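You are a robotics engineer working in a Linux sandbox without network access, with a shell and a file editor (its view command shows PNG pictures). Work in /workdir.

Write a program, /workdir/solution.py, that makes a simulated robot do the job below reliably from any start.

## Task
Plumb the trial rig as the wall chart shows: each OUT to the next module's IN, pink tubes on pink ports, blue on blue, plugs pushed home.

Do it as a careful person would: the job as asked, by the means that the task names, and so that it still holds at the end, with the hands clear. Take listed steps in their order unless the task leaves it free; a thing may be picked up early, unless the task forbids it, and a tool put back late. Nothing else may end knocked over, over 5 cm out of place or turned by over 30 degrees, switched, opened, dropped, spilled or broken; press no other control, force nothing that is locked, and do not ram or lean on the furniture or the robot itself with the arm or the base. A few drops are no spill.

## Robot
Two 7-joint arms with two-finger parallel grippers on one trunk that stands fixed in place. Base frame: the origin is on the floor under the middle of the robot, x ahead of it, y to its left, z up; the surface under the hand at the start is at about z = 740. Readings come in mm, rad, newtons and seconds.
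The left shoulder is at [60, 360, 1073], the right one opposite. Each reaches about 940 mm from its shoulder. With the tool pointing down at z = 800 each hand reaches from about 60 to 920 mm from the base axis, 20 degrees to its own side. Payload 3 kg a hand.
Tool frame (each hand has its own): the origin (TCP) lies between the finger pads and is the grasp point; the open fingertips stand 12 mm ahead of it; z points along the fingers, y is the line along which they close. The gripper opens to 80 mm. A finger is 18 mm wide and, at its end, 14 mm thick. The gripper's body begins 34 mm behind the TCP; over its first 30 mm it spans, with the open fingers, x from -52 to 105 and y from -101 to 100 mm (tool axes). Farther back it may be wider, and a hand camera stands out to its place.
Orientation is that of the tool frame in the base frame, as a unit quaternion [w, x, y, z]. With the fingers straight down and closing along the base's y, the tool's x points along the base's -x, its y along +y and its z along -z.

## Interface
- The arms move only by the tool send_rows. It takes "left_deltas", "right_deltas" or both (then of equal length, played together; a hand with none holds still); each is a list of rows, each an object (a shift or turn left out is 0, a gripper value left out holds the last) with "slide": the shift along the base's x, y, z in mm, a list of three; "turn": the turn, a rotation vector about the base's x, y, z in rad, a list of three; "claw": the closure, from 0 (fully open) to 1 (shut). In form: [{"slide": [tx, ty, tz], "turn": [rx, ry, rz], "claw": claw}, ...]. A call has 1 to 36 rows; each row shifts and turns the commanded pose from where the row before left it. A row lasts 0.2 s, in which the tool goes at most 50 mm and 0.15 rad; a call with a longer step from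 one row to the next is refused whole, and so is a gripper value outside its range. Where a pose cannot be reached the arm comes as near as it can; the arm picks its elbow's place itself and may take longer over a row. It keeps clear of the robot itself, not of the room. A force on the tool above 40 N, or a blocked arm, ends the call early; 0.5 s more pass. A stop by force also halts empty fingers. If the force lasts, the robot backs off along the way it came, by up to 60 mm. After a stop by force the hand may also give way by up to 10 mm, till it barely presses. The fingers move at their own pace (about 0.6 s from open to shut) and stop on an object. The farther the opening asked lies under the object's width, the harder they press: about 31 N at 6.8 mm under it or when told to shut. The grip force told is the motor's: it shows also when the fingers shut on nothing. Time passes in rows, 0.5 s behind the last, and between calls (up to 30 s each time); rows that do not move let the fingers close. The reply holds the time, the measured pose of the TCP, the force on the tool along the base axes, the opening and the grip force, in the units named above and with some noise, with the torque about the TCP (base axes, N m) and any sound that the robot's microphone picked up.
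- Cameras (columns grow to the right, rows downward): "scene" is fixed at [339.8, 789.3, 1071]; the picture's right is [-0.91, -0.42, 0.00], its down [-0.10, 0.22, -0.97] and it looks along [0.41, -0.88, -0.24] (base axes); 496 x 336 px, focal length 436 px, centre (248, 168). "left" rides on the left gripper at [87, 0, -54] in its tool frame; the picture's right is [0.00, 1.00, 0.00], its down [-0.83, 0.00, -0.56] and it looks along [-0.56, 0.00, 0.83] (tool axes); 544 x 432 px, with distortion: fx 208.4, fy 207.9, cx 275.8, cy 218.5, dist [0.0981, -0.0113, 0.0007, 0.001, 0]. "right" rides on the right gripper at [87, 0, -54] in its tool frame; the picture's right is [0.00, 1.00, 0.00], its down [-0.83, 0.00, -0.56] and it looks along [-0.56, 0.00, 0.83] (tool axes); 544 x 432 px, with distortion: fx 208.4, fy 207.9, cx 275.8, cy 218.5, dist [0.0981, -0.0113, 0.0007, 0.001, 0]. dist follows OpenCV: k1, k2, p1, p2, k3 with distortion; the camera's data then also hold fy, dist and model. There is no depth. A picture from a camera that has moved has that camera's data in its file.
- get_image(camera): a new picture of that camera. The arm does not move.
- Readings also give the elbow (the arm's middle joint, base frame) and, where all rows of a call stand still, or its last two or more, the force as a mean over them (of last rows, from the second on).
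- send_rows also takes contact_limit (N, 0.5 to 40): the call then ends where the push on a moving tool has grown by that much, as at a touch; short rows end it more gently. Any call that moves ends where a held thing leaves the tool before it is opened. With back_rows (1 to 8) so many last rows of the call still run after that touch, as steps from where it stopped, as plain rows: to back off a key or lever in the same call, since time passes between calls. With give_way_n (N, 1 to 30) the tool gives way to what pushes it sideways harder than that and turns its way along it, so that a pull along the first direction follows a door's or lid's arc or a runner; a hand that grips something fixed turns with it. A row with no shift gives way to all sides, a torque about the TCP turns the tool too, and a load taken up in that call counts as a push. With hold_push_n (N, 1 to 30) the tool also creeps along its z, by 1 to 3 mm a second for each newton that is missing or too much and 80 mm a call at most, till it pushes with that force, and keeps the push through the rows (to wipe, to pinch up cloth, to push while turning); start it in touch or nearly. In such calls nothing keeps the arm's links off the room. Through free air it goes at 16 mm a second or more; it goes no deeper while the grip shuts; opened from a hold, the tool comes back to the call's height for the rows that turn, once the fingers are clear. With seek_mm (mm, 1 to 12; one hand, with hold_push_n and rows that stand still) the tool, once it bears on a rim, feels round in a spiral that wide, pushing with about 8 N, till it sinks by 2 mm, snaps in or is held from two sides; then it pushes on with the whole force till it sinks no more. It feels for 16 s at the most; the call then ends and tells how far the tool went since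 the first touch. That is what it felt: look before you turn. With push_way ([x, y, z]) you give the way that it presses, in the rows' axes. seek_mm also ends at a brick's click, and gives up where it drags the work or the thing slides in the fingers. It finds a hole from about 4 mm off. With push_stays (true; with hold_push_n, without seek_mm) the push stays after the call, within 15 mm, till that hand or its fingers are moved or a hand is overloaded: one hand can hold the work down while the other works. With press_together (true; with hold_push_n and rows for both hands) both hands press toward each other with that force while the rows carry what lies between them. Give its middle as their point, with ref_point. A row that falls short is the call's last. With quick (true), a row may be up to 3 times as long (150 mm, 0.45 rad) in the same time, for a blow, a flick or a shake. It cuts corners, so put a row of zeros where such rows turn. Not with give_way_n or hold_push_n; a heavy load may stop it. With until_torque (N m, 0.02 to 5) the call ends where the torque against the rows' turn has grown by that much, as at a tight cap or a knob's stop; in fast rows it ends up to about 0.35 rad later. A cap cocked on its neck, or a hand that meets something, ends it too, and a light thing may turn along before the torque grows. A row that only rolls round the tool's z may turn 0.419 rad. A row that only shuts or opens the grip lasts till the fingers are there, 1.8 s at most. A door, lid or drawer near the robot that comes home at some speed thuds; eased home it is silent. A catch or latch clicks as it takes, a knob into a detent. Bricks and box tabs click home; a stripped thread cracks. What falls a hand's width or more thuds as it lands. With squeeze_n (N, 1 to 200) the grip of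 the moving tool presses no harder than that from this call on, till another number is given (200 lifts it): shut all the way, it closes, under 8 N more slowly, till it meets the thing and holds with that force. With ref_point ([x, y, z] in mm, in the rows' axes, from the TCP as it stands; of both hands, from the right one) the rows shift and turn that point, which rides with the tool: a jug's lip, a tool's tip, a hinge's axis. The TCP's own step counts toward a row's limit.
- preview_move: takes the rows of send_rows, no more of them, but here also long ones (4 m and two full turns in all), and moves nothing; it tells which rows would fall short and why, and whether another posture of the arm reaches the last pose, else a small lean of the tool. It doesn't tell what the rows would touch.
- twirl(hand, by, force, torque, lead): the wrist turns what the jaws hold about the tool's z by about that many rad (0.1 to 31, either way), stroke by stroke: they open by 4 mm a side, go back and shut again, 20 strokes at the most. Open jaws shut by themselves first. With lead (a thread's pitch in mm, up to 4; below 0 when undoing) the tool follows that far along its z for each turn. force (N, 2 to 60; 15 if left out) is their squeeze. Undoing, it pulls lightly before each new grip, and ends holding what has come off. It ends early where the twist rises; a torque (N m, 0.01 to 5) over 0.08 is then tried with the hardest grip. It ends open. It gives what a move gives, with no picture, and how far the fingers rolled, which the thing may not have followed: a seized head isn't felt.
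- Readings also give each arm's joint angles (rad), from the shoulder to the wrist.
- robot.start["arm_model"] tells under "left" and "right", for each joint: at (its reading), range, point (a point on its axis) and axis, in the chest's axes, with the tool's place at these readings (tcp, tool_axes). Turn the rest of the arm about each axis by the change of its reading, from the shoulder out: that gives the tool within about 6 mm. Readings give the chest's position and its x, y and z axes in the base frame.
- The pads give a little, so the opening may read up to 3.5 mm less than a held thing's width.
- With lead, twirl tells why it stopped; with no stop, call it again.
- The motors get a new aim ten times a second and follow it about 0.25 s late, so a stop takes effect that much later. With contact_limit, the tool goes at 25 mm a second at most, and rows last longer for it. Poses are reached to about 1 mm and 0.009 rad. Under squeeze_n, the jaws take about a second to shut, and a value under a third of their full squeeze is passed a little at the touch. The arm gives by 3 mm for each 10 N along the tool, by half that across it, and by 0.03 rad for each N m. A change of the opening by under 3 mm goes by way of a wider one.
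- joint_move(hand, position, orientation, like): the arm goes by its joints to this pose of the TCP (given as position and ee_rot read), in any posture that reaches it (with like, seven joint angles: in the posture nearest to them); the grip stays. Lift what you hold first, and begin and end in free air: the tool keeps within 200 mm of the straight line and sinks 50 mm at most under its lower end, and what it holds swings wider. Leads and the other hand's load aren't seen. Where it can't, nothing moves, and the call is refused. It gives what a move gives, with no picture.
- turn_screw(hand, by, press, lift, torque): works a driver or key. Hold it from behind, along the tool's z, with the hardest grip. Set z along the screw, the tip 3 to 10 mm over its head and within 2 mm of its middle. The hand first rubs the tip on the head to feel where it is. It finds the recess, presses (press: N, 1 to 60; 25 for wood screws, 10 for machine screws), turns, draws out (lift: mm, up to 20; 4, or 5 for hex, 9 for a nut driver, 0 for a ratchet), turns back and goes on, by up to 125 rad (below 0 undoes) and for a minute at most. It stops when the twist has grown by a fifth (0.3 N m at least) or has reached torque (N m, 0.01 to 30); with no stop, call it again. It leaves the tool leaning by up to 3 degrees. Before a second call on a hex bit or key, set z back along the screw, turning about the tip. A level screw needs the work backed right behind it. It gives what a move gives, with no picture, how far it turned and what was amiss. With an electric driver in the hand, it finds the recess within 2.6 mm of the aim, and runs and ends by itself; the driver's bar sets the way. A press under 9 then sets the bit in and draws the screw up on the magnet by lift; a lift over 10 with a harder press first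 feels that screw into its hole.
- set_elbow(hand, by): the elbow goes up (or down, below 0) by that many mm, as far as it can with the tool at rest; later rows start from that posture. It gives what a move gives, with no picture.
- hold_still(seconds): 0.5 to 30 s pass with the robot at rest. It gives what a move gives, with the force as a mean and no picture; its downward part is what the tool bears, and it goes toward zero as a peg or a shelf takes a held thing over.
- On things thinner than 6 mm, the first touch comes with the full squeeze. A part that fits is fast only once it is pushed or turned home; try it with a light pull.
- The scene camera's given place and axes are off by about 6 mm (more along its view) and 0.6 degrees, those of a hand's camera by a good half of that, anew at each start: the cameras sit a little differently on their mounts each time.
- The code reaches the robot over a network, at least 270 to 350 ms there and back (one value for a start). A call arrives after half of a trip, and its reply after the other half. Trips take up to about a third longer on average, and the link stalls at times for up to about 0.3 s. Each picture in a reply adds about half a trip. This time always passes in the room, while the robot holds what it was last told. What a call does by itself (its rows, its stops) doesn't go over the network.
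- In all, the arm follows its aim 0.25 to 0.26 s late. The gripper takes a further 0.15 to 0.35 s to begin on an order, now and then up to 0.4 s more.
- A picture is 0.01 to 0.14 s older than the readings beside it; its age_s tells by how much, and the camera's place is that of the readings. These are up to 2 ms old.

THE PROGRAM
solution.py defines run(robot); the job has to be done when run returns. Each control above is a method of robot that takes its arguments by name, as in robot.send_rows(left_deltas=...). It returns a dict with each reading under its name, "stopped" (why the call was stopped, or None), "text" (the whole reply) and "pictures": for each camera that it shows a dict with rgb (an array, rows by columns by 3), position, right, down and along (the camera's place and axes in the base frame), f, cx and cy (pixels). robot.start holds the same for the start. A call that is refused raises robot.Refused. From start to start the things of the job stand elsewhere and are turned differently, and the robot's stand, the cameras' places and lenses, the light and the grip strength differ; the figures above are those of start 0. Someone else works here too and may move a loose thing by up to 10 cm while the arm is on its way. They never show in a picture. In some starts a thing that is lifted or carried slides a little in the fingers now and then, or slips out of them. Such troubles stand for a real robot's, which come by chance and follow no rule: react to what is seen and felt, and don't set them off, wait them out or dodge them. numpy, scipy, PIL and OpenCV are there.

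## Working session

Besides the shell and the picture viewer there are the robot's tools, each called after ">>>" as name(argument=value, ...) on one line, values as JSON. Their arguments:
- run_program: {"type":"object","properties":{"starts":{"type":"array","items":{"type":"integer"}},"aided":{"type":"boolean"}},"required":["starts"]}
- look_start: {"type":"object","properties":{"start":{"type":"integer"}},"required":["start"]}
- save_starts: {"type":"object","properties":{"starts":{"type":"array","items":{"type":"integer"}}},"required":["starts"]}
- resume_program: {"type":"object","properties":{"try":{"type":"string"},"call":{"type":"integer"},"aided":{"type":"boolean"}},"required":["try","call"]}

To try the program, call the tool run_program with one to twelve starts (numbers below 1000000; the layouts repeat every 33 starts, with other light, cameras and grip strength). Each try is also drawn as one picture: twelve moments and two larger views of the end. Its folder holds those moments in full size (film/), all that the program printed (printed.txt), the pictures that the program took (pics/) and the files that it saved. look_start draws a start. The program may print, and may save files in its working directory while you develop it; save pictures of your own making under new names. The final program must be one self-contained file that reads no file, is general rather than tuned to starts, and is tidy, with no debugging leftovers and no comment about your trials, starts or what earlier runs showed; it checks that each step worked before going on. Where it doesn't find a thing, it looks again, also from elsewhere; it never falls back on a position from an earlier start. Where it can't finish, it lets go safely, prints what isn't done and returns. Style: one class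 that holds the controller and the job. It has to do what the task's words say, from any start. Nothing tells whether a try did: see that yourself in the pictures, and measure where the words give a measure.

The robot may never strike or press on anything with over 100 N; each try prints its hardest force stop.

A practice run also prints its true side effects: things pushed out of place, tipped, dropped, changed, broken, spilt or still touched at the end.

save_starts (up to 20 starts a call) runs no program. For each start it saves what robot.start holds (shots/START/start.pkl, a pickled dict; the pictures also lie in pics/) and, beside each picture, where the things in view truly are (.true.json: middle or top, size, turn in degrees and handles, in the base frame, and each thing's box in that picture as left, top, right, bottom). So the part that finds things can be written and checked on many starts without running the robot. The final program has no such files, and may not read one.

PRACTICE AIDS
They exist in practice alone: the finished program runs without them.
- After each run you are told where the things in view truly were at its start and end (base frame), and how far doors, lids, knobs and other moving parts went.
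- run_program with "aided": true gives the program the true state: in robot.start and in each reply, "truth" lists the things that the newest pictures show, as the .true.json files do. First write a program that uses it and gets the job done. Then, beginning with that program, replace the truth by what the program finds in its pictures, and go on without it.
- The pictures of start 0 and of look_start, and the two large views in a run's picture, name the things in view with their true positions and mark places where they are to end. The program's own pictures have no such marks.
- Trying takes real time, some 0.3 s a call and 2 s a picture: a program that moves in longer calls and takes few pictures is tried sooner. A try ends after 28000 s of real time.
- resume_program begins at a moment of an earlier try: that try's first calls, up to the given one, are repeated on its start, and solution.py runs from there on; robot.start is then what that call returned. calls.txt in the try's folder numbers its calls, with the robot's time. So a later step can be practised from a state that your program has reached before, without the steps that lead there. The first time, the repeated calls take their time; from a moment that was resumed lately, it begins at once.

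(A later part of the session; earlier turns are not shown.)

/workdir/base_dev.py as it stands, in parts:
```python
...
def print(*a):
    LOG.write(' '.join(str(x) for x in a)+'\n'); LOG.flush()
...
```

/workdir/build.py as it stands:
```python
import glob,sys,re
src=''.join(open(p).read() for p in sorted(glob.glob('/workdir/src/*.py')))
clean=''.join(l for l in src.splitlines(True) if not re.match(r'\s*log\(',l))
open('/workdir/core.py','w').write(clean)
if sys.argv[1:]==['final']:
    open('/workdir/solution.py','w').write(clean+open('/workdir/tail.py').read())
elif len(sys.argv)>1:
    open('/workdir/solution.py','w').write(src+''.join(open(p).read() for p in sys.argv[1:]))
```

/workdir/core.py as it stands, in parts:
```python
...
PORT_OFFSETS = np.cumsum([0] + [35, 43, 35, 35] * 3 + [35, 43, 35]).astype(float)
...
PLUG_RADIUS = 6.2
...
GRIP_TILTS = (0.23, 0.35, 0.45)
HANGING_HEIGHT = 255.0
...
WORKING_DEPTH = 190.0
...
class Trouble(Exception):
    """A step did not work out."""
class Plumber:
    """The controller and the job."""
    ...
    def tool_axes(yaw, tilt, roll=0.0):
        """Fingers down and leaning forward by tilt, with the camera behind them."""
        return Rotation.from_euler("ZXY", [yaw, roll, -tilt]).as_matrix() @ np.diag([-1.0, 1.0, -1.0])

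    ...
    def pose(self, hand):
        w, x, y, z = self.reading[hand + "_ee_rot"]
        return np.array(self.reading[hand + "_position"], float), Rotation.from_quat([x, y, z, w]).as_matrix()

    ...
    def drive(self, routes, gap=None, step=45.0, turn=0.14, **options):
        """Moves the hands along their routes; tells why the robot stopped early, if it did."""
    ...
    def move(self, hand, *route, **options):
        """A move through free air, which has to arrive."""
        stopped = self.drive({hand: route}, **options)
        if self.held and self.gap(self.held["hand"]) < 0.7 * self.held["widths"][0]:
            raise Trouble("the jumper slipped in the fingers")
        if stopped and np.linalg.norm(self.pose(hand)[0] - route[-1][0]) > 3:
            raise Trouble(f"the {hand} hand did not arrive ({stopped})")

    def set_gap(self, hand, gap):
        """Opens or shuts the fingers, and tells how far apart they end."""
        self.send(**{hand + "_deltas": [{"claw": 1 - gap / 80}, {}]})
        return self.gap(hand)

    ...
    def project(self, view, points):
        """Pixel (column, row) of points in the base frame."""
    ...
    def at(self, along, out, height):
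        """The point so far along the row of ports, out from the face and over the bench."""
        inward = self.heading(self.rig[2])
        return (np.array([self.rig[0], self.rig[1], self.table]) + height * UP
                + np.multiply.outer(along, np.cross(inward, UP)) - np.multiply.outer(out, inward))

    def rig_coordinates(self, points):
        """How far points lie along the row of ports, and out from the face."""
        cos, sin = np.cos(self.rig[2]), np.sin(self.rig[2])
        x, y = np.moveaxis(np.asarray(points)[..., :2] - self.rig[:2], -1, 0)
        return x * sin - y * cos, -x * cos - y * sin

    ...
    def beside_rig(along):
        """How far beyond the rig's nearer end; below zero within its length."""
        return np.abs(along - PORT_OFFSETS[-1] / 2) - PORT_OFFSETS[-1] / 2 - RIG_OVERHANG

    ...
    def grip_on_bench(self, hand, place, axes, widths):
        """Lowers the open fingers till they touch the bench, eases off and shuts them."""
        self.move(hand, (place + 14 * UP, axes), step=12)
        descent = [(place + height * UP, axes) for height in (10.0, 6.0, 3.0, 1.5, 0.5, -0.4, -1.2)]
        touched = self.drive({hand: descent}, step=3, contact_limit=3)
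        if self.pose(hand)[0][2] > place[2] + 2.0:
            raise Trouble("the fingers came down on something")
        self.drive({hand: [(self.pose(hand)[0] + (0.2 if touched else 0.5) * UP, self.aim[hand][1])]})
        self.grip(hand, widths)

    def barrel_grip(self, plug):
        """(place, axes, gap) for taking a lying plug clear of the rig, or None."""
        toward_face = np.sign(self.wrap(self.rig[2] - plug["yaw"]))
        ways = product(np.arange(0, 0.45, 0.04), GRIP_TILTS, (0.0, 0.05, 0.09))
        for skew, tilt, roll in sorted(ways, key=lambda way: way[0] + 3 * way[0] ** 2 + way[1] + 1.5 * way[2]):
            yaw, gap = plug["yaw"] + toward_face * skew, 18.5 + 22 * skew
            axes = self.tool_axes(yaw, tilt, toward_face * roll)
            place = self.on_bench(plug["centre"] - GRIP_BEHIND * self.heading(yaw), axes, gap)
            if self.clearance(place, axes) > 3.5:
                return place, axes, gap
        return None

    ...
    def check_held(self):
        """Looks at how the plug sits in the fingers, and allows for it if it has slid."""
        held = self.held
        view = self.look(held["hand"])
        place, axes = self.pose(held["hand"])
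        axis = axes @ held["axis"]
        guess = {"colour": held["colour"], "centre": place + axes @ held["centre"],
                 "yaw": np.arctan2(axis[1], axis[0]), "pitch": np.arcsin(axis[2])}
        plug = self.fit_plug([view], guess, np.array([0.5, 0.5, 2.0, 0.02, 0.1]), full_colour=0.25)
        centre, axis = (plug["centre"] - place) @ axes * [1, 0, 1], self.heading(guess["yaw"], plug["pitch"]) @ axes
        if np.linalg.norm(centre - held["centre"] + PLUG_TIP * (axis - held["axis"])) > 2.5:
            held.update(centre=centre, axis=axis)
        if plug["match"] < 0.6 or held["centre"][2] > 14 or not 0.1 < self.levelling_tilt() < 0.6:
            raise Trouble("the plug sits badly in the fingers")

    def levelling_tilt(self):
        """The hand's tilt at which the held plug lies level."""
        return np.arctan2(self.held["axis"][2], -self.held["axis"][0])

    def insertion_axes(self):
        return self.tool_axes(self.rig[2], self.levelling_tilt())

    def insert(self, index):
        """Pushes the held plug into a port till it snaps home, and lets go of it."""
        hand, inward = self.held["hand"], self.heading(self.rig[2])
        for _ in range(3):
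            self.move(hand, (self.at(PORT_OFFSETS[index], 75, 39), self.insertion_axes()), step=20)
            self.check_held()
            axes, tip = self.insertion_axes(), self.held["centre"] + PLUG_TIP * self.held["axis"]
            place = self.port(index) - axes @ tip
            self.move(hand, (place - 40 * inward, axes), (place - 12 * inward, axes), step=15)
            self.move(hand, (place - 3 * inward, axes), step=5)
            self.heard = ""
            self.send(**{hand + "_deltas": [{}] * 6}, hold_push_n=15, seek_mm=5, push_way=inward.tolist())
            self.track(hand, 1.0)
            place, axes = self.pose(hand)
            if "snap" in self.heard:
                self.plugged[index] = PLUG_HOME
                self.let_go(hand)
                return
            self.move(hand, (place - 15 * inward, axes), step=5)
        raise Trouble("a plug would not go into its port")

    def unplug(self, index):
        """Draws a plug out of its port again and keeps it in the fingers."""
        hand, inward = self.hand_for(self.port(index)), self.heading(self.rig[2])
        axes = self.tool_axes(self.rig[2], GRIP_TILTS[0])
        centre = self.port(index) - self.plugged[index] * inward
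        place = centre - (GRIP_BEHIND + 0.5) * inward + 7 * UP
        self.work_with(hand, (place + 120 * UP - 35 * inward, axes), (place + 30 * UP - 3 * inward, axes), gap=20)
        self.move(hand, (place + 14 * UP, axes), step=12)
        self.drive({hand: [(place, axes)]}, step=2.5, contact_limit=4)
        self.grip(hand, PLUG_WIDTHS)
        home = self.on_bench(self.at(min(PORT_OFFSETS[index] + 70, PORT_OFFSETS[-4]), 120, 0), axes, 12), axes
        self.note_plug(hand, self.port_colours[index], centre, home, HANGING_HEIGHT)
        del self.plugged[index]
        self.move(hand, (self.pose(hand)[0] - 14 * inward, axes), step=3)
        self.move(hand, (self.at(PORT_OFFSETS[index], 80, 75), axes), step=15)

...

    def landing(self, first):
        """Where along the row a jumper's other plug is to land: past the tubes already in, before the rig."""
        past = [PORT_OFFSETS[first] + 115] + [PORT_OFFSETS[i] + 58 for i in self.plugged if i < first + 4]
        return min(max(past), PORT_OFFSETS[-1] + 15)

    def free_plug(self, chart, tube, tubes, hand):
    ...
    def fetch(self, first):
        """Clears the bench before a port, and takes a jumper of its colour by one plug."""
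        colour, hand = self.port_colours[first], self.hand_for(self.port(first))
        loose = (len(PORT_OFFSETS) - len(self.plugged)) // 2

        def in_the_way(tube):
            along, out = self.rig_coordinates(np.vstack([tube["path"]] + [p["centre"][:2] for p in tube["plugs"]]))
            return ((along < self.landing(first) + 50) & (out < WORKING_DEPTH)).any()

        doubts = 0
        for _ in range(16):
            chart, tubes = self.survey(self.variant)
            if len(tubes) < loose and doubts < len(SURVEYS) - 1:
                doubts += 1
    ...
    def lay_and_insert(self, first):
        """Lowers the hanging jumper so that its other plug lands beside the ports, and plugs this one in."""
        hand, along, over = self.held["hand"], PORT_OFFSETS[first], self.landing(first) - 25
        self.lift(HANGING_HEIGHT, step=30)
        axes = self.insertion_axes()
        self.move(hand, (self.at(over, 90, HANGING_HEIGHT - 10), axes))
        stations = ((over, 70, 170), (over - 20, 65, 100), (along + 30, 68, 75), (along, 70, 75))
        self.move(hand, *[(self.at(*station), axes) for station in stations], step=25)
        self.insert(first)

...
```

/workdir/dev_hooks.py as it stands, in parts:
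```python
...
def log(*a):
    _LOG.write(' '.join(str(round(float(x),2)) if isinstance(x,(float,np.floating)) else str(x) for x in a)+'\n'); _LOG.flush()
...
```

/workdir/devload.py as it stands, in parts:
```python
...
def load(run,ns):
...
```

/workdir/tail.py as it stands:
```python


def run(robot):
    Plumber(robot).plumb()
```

```bash
cd /workdir && for s in 27 28 29 30; do echo == $s; grep EXP runs/019_start$s/log.txt | awk '{k=$2; if(k!=pk){printf "\n%s:",k; pk=k}; i=($3=="END")?1:0; printf " [%s,%s,%s → %s/%s/%s y%s]",$(4+i),$(5+i),$(6+i),$(9+i),$(10+i),$(11+i),$(13+i)}' | sed 's/ → /→/g'; echo; done; awk '/TROUBLE|other|insert|park|survey/' runs/019_start30/log.txt | head -30
```

```text
== 27

D: [41,90,245→83/161/51 y-100] [39,70,169→91/132/16 y-70] [20,64,100→116/85/9 y-46] [-25,70,75→83/95/7 y-45] [1,75,40→81/95/6 y-32] [-0,50,150→99/59/6 y-46]
F: [10,90,245→45/144/56 y-87] [11,70,170→59/129/17 y-70] [-0,65,101→88/77/9 y-40] [1,71,76→87/79/7 y-33] [-1,74,38→84/80/6 y-27] [0,52,150→95/54/6 y-43]
A: [68,90,245→84/142/50 y-87] [68,70,169→115/129/16 y-68] [48,66,100→140/80/8 y-42] [30,68,76→130/85/6 y-39] [-0,70,76→111/92/6 y-45] [-1,75,38→100/94/6 y-37] [-1,52,149→107/72/6 y-54]
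C: [68,90,244→82/145/52 y-86] [67,69,171→116/128/16 y-68] [47,64,100→140/84/9 y-43] [11,68,76→116/91/7 y-44] [-25,69,75→88/99/6 y-48] [-1,75,39→81/100/6 y-35] [-0,50,151→101/62/6 y-48]
E: [31,120,245→59/162/60 y-80] [29,101,170→77/158/17 y-66] [10,80,100→102/94/8 y-45] [-24,60,75→88/94/6 y-50] [-0,75,40→85/94/6 y-33] [0,51,150→101/61/6 y-48]
B: [29,90,245→57/144/52 y-87] [30,70,170→79/128/16 y-67] [19,65,100→110/81/8 y-41] [1,71,76→100/86/6 y-38] [1,75,39→93/90/6 y-33] [-1,51,150→103/64/6 y-50]
== 28

A: [67,90,246→124/170/56 y-102] [68,70,170→119/144/17 y-73] [48,65,101→152/94/9 y-52] [31,68,76→140/96/7 y-47] [-0,70,75→116/101/6 y-50] [-0,75,41→106/101/6 y-41] [0,51,150→110/84/6 y-61]
E: [30,119,245→58/162/58 y-82] [31,100,171→78/160/17 y-68] [10,80,102→107/103/9 y-49] [-25,60,76→90/102/7 y-55] [-0,75,40→87/101/6 y-38] [-1,51,150→105/70/6 y-53]
C: [68,90,246→84/144/53 y-86] [69,70,170→116/131/17 y-69] [48,66,100→142/85/9 y-44] [11,68,75→117/91/7 y-45] [-24,70,75→86/100/6 y-49] [-0,75,41→83/99/6 y-35] [-0,52,150→101/65/6 y-50]
D: [38,90,245→63/144/54 y-85] [40,70,171→87/133/17 y-70] [20,66,101→114/83/9 y-44] [-25,70,76→83/94/7 y-45] [0,75,40→81/94/6 y-32] [-0,51,150→100/60/6 y-47]
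B: [30,90,246→61/145/56 y-90] [29,70,171→79/129/17 y-69] [20,65,100→109/80/9 y-42] [0,70,75→99/85/7 y-39] [-1,75,39→95/87/6 y-32] [-1,52,151→103/67/6 y-51]
F: [11,89,246→47/144/55 y-91] [9,70,171→60/130/16 y-69] [-0,65,100→90/80/9 y-41] [-1,70,76→89/82/7 y-35] [-0,74,40→86/82/6 y-28] [-1,51,150→97/57/6 y-45]
== 29

B: [30,88,244→78/177/48 y-125] [32,72,172→84/139/17 y-74] [20,64,101→117/85/9 y-47] [-2,70,75→103/90/6 y-42] [-1,75,41→96/92/6 y-34] [1,48,150→105/69/6 y-53]
A: [69,90,245→85/143/53 y-88] [68,70,170→112/132/17 y-70] [47,65,100→139/83/8 y-44] [29,68,76→131/86/6 y-41] [1,71,77→107/94/6 y-45] [-0,73,40→100/96/6 y-39] [1,51,150→107/76/6 y-57]
C: [70,90,244→140/150/67 y-101] [67,72,172→118/132/16 y-73] [49,66,100→143/86/8 y-47] [11,68,75→119/94/6 y-46] [-26,69,76→86/101/6 y-50] [-1,75,40→84/100/6 y-36] [1,51,151→103/65/6 y-51]
F: [9,91,246→45/144/54 y-92] [11,69,171→60/125/16 y-71] [-1,65,100→86/79/8 y-42] [1,69,77→86/80/7 y-34] [1,76,39→82/82/6 y-27] [1,49,150→95/53/6 y-43]
D: [40,90,246→63/142/54 y-86] [40,71,170→86/131/17 y-69] [20,65,103→111/83/9 y-45] [-26,72,76→80/93/6 y-44] [0,75,39→77/93/6 y-30] [1,50,151→97/57/6 y-45]
E: [33,120,246→58/161/58 y-82] [31,99,170→77/159/17 y-70] [10,80,101→107/101/8 y-48] [-26,59,74→89/100/6 y-54] [-1,75,40→86/98/6 y-37] [-0,52,150→103/68/6 y-52]
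== 30

B: [31,91,245→98/171/60 y-100] [29,69,170→84/143/16 y-73] [20,65,101→121/89/9 y-49] [-0,70,75→107/93/7 y-44] [-0,74,41→100/94/6 y-36] [1,51,150→107/78/6 y-57]
E: [30,121,245→55/162/57 y-80] [30,100,170→74/162/17 y-68] [10,81,102→106/102/9 y-47] [-24,60,78→90/101/7 y-54] [-0,74,38→88/100/6 y-37] [0,51,150→104/72/6 y-53]
C: [66,90,244→83/142/53 y-84] [69,70,171→111/134/17 y-68] [49,66,101→139/80/9 y-41] [10,69,75→115/89/7 y-43] [-25,70,75→88/97/6 y-47] [1,74,41→81/98/6 y-34] [0,52,151→101/65/6 y-50]
F: [9,90,245→48/134/60 y-80] [11,70,171→56/134/17 y-71] [0,65,101→89/75/8 y-40] [-1,71,74→87/78/6 y-30] [0,74,40→84/79/6 y-25] [0,51,150→96/55/6 y-43]
D: [38,90,245→75/143/54 y-90] [42,71,169→83/135/17 y-70] [19,65,102→113/82/8 y-45] [-25,71,75→83/93/6 y-44] [1,75,40→81/92/6 y-30] [1,51,150→101/60/6 y-47]
A: [67,91,245→83/135/55 y-83] [70,70,171→111/130/17 y-70] [49,65,100→139/80/8 y-42] [31,66,76→131/83/6 y-39] [-1,71,74→107/92/6 y-43] [0,74,39→100/93/6 y-36] [0,51,150→107/76/6 y-55]
  survey [('b', 2, 615, 189), ('b', 2, 410, 142), ('p', 2, 513, 166), ('b', 2, 186, 261), ('p', 2, 35, 183), ('b', 2, 276, 189), ('p', 2, 188, 183), ('p', 2, 311, 178)]
  park 0.03 [518.3 189.7 752.5] -> [400.   0.] -1.0
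  survey [('b', 2, 363, 361), ('b', 2, 615, 188), ('b', 2, 410, 142), ('p', 2, 513, 166), ('b', 2, 277, 190), ('p', 2, 310, 179), ('p', 2, 36, 184), ('p', 2, 188, 184)]
  park 0.09 [607.4 330.8 752.5] -> [400. -80.] -1.0
  survey [('p', 2, 445, 350), ('b', 2, 615, 188), ('b', 2, 363, 360), ('b', 2, 410, 142), ('p', 2, 513, 166), ('b', 2, 276, 188), ('p', 2, 311, 178), ('p', 2, 188, 182)]
   insert 0 [ 8.2 -0.3 -0.4] heard: snap
  other ['(pink a99 o53 h6 yaw-57 p-0 m0.94)']
TROUBLE 0 2 the jumper's other plug lies badly
  other ['(pink a98 o53 h6 yaw-57 p-0 m0.94)']
TROUBLE 0 2 the jumper's other plug lies badly
   insert 0 [ 8.4 -0.5 -0.3] heard: snap
  other ['(pink a86 o40 h6 yaw-46 p-0 m0.94)']
   insert 2 [10.5 -0.6  0.2] heard: snap
  survey [('p', 2, 445, 350), ('b', 2, 615, 188), ('b', 2, 363, 361), ('p', 2, 513, 166), ('b', 2, 410, 142), ('b', 2, 277, 189), ('p', 2, 311, 179)]
   insert 1 [ 8.5 -0.4 -0.6] heard: snap
   insert 1 [ 9.1 -0.4 -0.2] heard: snap
   insert 1 [ 9.2 -0.6 -0.5] heard: snap
   insert 1 [ 9.3 -0.5 -0.2] heard: snap
   insert 1 [ 9.  -0.5 -0.6] heard: snap
   insert 1 [ 9.3 -0.6 -0.4] heard: snap
```

```bash
cd /workdir && python3 build.py && cat > t7.py <<'EOF'
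import numpy as np, core, pickle
from core import *
class R: 
    start=pickle.load(open('shots/0/start.pkl','rb')); Refused=Exception
p=Plumber(R()); p.rig=np.array([770.,280.,0.]); p.plugged={i:9.6 for i in range(15)}
def info(a,o,y):
    plug={'centre':p.at(a,o,6.2),'yaw':np.radians(y)}
    w=p.barrel_grip(plug)
    if w is None: return '      none      '
    place,axes,gap=w
    yaw=np.degrees(np.arctan2(axes[1,1],axes[0,1]))-90
    pts=np.array([place+axes@[x,s*(gap/2+14),12] for x in(-9,9) for s in(-1,1)])
    al=p.rig_coordinates(pts)[0]
    return 'sk%2.0f t%2.0f r%d +%2.0f '%(yaw-y,np.degrees(-np.arcsin(axes[2,0])),round(abs(np.degrees(axes[2,1]))),al.max()-a)
print('out  '+''.join('%16d'%y for y in range(-30,-81,-10)))
for o in range(35,106,10): print('%3d  '%o+''.join(info(575,o,y) for y in range(-30,-81,-10)))
for c in ((95,54,-43),(100,60,-47),(103,65,-50),(107,76,-56),(110,84,-61),(86,40,-46),(99,53,-57)): print(c,info(479+c[0],*c[1:]))
EOF
python3 t7.py; grep -h '^rig' runs/017_start21/log.txt runs/017_start22/log.txt runs/015_start14/log.txt
```

```text
out               -30             -40             -50             -60             -70             -80
 35  sk16 t20 r5 +27 sk25 t26 r5 +29       none            none            none            none      
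 45  sk 7 t13 r5 +24 sk18 t13 r5 +27       none            none            none            none      
 55  sk 0 t13 r5 +23 sk11 t13 r5 +25 sk21 t13 r5 +26       none            none            none      
 65  sk 0 t13 r5 +23 sk 5 t13 r5 +22 sk14 t13 r5 +24 sk23 t13 r5 +25       none            none      
 75  sk 0 t13 r3 +23 sk 0 t13 r5 +21 sk 5 t13 r5 +20 sk16 t13 r5 +22 sk25 t13 r5 +23       none      
 85  sk 0 t13 r3 +23 sk 0 t13 r5 +21 sk-0 t13 r5 +19 sk 5 t13 r5 +18 sk16 t13 r5 +19 sk25 t13 r5 +20 
 95  sk-0 t13 r0 +23 sk 0 t13 r3 +21 sk-0 t13 r5 +19 sk 0 t13 r5 +16 sk 5 t13 r5 +15 sk11 t13 r5 +14 
105  sk-0 t13 r0 +23 sk 0 t13 r0 +21 sk 0 t13 r3 +19 sk 0 t13 r5 +16 sk 0 t13 r5 +13 sk 0 t13 r5 + 9 
(95, 54, -43) sk14 t13 r5 +25 
(100, 60, -47) sk14 t13 r5 +24 
(103, 65, -50) sk14 t13 r5 +24 
(107, 76, -56) sk11 t13 r5 +22 
(110, 84, -61) sk 7 t13 r5 +18 
(86, 40, -46)       none      
(99, 53, -57)       none      
rig [740. 192.] 6.68 740.46 10 pbpbbpbppbbpbpbp
rig [724.8 220.9] 6.17 740.66 10 pbpbbpbppbbpbpbp
rig [764.8 193.5] 5.32 740.61 0.08 [(array([ 4.8,  1.5, -4. ]), array([0. , 0.2, 0.1])), (array([ 0.7, -1.8,  2.9]), array([0.1, 0.2, 0. ]))]
```

```bash
cd /workdir && cat devload.py; cat > t8.py <<'EOF'
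import numpy as np,glob,re,cv2,pickle
import devload
tiles=[]
dirs={}
for d in sorted(glob.glob('runs/01[4579]_start*')):
    dirs[int(d.split('start')[1])]=d
for s in sorted(dirs):
    d=dirs[s]
    L=open(d+'/log.txt').read().split('\n')
    i=[k for k,l in enumerate(L) if l.startswith('rig')][0]
    n=[int(re.match(r'  #(\d+)',l)[1]) for l in L[i:] if 'img right' in l][0]
    p,views=devload.load(d.split('/')[1],[n])
    img=cv2.imread(d+'/v%03d.png'%n)
    a,o=np.meshgrid(np.arange(520,700.),np.arange(-20,200.))
    px=p.project(views[0],p.at(a,o,2)).astype(np.float32)
    t=cv2.remap(img,px[...,0],px[...,1],cv2.INTER_LINEAR)
    t=np.clip(t*1.3,0,255).astype(np.uint8)
    t[::4,80]=(0,255,0); t[75,::4]=(0,255,0)
    cv2.putText(t,'%d %.0f'%(s,p.rig[2]*57.3),(2,215),0,0.45,(0,255,255),1)
    tiles.append(t)
while len(tiles)%8: tiles.append(np.zeros_like(tiles[0]))
cv2.imwrite('view/a.png',np.vstack([np.hstack(tiles[i:i+8]) for i in range(0,len(tiles),8)]))
EOF
python3 t8.py
```

```text
import pickle,glob,cv2,numpy as np,core
np.set_printoptions(precision=1,suppress=True,linewidth=200)
def load(run,ns):
    d=glob.glob(f'/workdir/runs/{run}*')[0]
    out=[]
    for n in ns:
        cam,c,st,tr=pickle.load(open(f'{d}/v{n:03d}.pkl','rb'))
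        c['rgb']=cv2.imread(f'{d}/v{n:03d}.png')[:,:,::-1].copy();out.append((cam,c,st,tr))
    p=core.Plumber.__new__(core.Plumber);st=out[-1][2]
    p.rig,p.table,p.mount,p.camera_bias,p.reading,p.port_colours=st['rig'],st['table'],st['mount'],st['bias'],st['reading'],st['colours']
    p.__dict__.update(st.get('more',{}))
    V=[dict(p.make_view(cam,c),rgb=c['rgb'],truth=tr,reading=st['reading']) for cam,c,st,tr in out]
    return p,V
```

View /workdir/view/a.png

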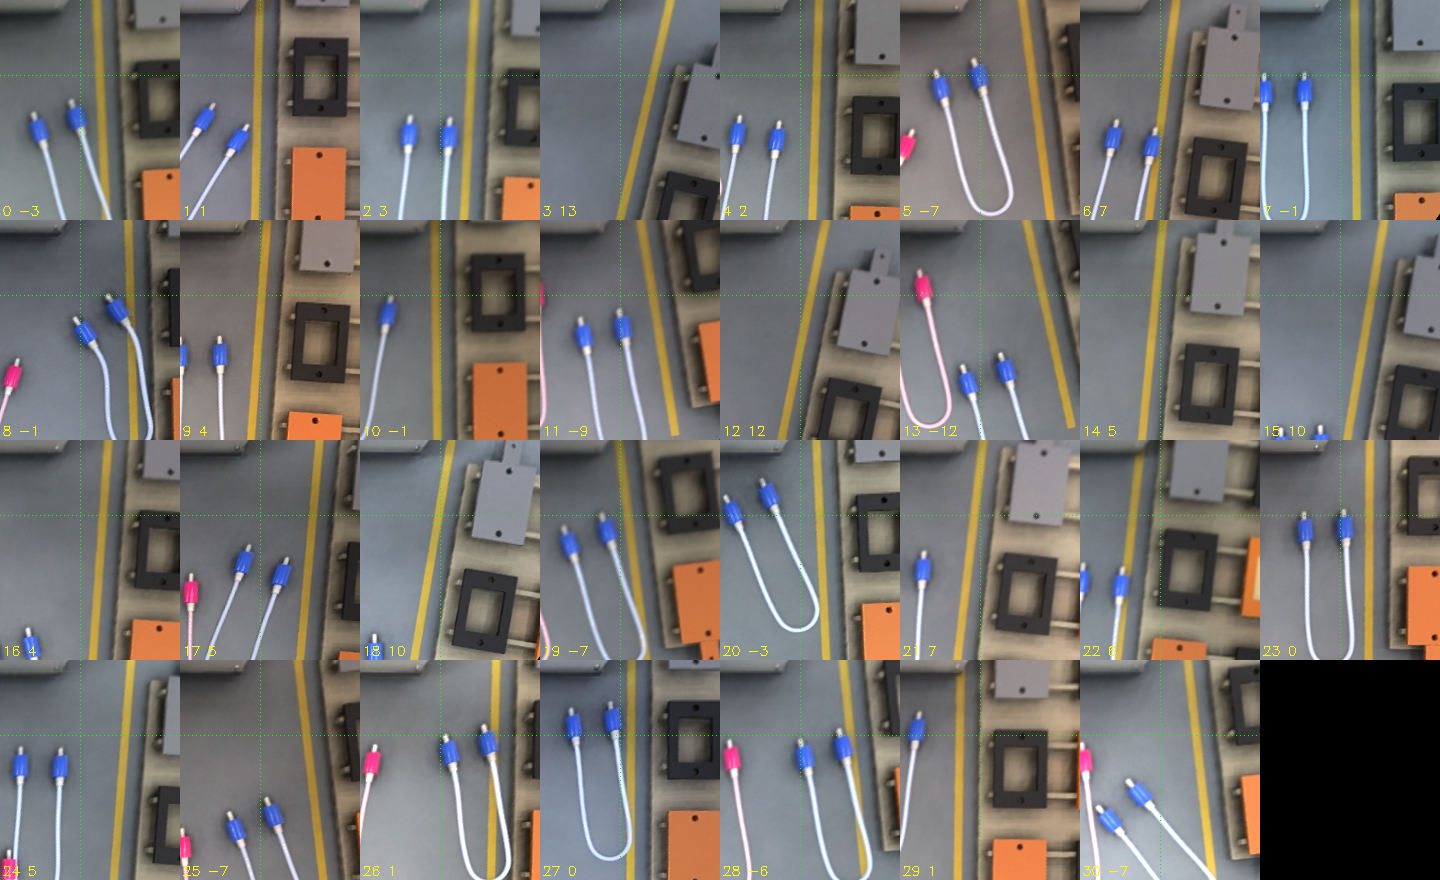

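```bash
cd /workdir && python3 - <<'EOF'
import re
def sub(path,a,b):
    s=open(path).read(); assert s.count(a)==1,(path,a,s.count(a)); open(path,'w').write(s.replace(a,b))
f='src/f_job.py'; e='src/e_grasp.py'
sub(f,'''    def landing(self, first):
        """Where along the row a jumper's other plug is to land: past the tubes already in, before the rig."""
        past = [PORT_OFFSETS[first] + 115] + [PORT_OFFSETS[i] + 58 for i in self.plugged if i < first + 4]
        return min(max(past), PORT_OFFSETS[-1] + 15)
''','''    def lead(self, first):
        """How far past its port a jumper is lowered: beyond the tubes already in, but landing before the rig."""
        past = [PORT_OFFSETS[first] + 90] + [PORT_OFFSETS[i] + 33 for i in self.plugged if i < first + 4]
        return min(max(past), PORT_OFFSETS[-1] - 68) - PORT_OFFSETS[first]
''')
sub(f,'''        loose = (len(PORT_OFFSETS) - len(self.plugged)) // 2
''','''        loose = (len(PORT_OFFSETS) - len(self.plugged)) // 2
        room_needed = PORT_OFFSETS[first] + max(self.lead(first), 75) + 75
''')
sub(f,"((along < self.landing(first) + 50) & (out < WORKING_DEPTH))","((along < room_needed) & (out < WORKING_DEPTH))")
sub(f,'''PORT_OFFSETS[first], self.landing(first) - 25
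''','''PORT_OFFSETS[first], self.lead(first)
''')
sub(f,"hand, along, over = self.held","hand, along, lead = self.held")
sub(f,'''        self.move(hand, (self.at(over, 90, HANGING_HEIGHT - 10), axes))
        stations = ((over, 70, 170), (over - 20, 65, 100), (along + 30, 68, 75), (along, 70, 75))
        self.move(hand, *[(self.at(*station), axes) for station in stations], step=25)
''','''        self.move(hand, (self.at(along + lead, 90, HANGING_HEIGHT - 10), axes))
        stations = ((lead, 70, 170), (max(lead - 20, 0), 65, 100), (lead / 3, 68, 75), (0, 70, 75))
        self.move(hand, *[(self.at(along + past, out, height), axes) for past, out, height in stations], step=25)
''')
sub(e,'''        if self.pose(hand)[0][2] > place[2] + 2.0:
            raise Trouble("the fingers came down on something")
''','''        short = self.pose(hand)[0][2] - place[2]
        if short > 2.0:
            if short < PLUG_RADIUS and self.beside_rig(self.rig_coordinates(place)[0]) > -30:
                self.sweep_inward(hand)
            raise Trouble("the fingers came down on something")
''')
sub(e,'''    def barrel_grip(self, plug):''','''    def sweep_inward(self, hand):
        """Draws what lies between the fingers away from the things beside the rig."""
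        place, axes = self.pose(hand)
        along, out = self.rig_coordinates(place)
        height = place[2] - self.table + 0.7
        self.move(hand, (self.at(along, out, height), axes))
        self.set_gap(hand, 15)
        along += 17 * np.sign(PORT_OFFSETS[-1] / 2 - along)
        self.drive({hand: [(self.at(along, out + 5, height), axes)]}, step=3, contact_limit=8)
        log('   swept', self.pose(hand)[0] - place)

    def barrel_grip(self, plug):''')
sub(e,'''PLUG_TIP * (axis - held["axis"])) > 2.5:''','''PLUG_TIP * (axis - held["axis"])) > 3.2:''')
sub(e,'''        if plug["match"] < 0.6 or held["centre"][2] > 14 or not 0.1 < self.levelling_tilt() < 0.6:
''','''        pitch = (self.insertion_axes() @ held["axis"])[2]
        if plug["match"] < 0.6 or held["centre"][2] > 14 or abs(pitch) > 0.15:
''')
sub(e,'''    def levelling_tilt(self):
        """The hand's tilt at which the held plug lies level."""
        return np.arctan2(self.held["axis"][2], -self.held["axis"][0])

    def insertion_axes(self):
        return self.tool_axes(self.rig[2], self.levelling_tilt())
''','''    def insertion_axes(self):
        """The hand's axes that hold the plug square to the face, as nearly as the rig leaves room for."""
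        tilt = np.arctan2(self.held["axis"][2], -self.held["axis"][0])
        return self.tool_axes(self.rig[2], np.clip(tilt, 0.13, 0.55))
''')
sub(e,'''            self.move(hand, (self.at(PORT_OFFSETS[index], 75, 39), self.insertion_axes()), step=20)
''','''            axes = self.tool_axes(self.rig[2], GRIP_TILTS[0])
            self.move(hand, (self.at(PORT_OFFSETS[index], 75, 39), axes), step=20)
''')
EOF
python3 build.py dev_hooks.py dev_run.py && python3 -c "import solution" && awk 'length>120' core.py
```

```text
(no output)
```

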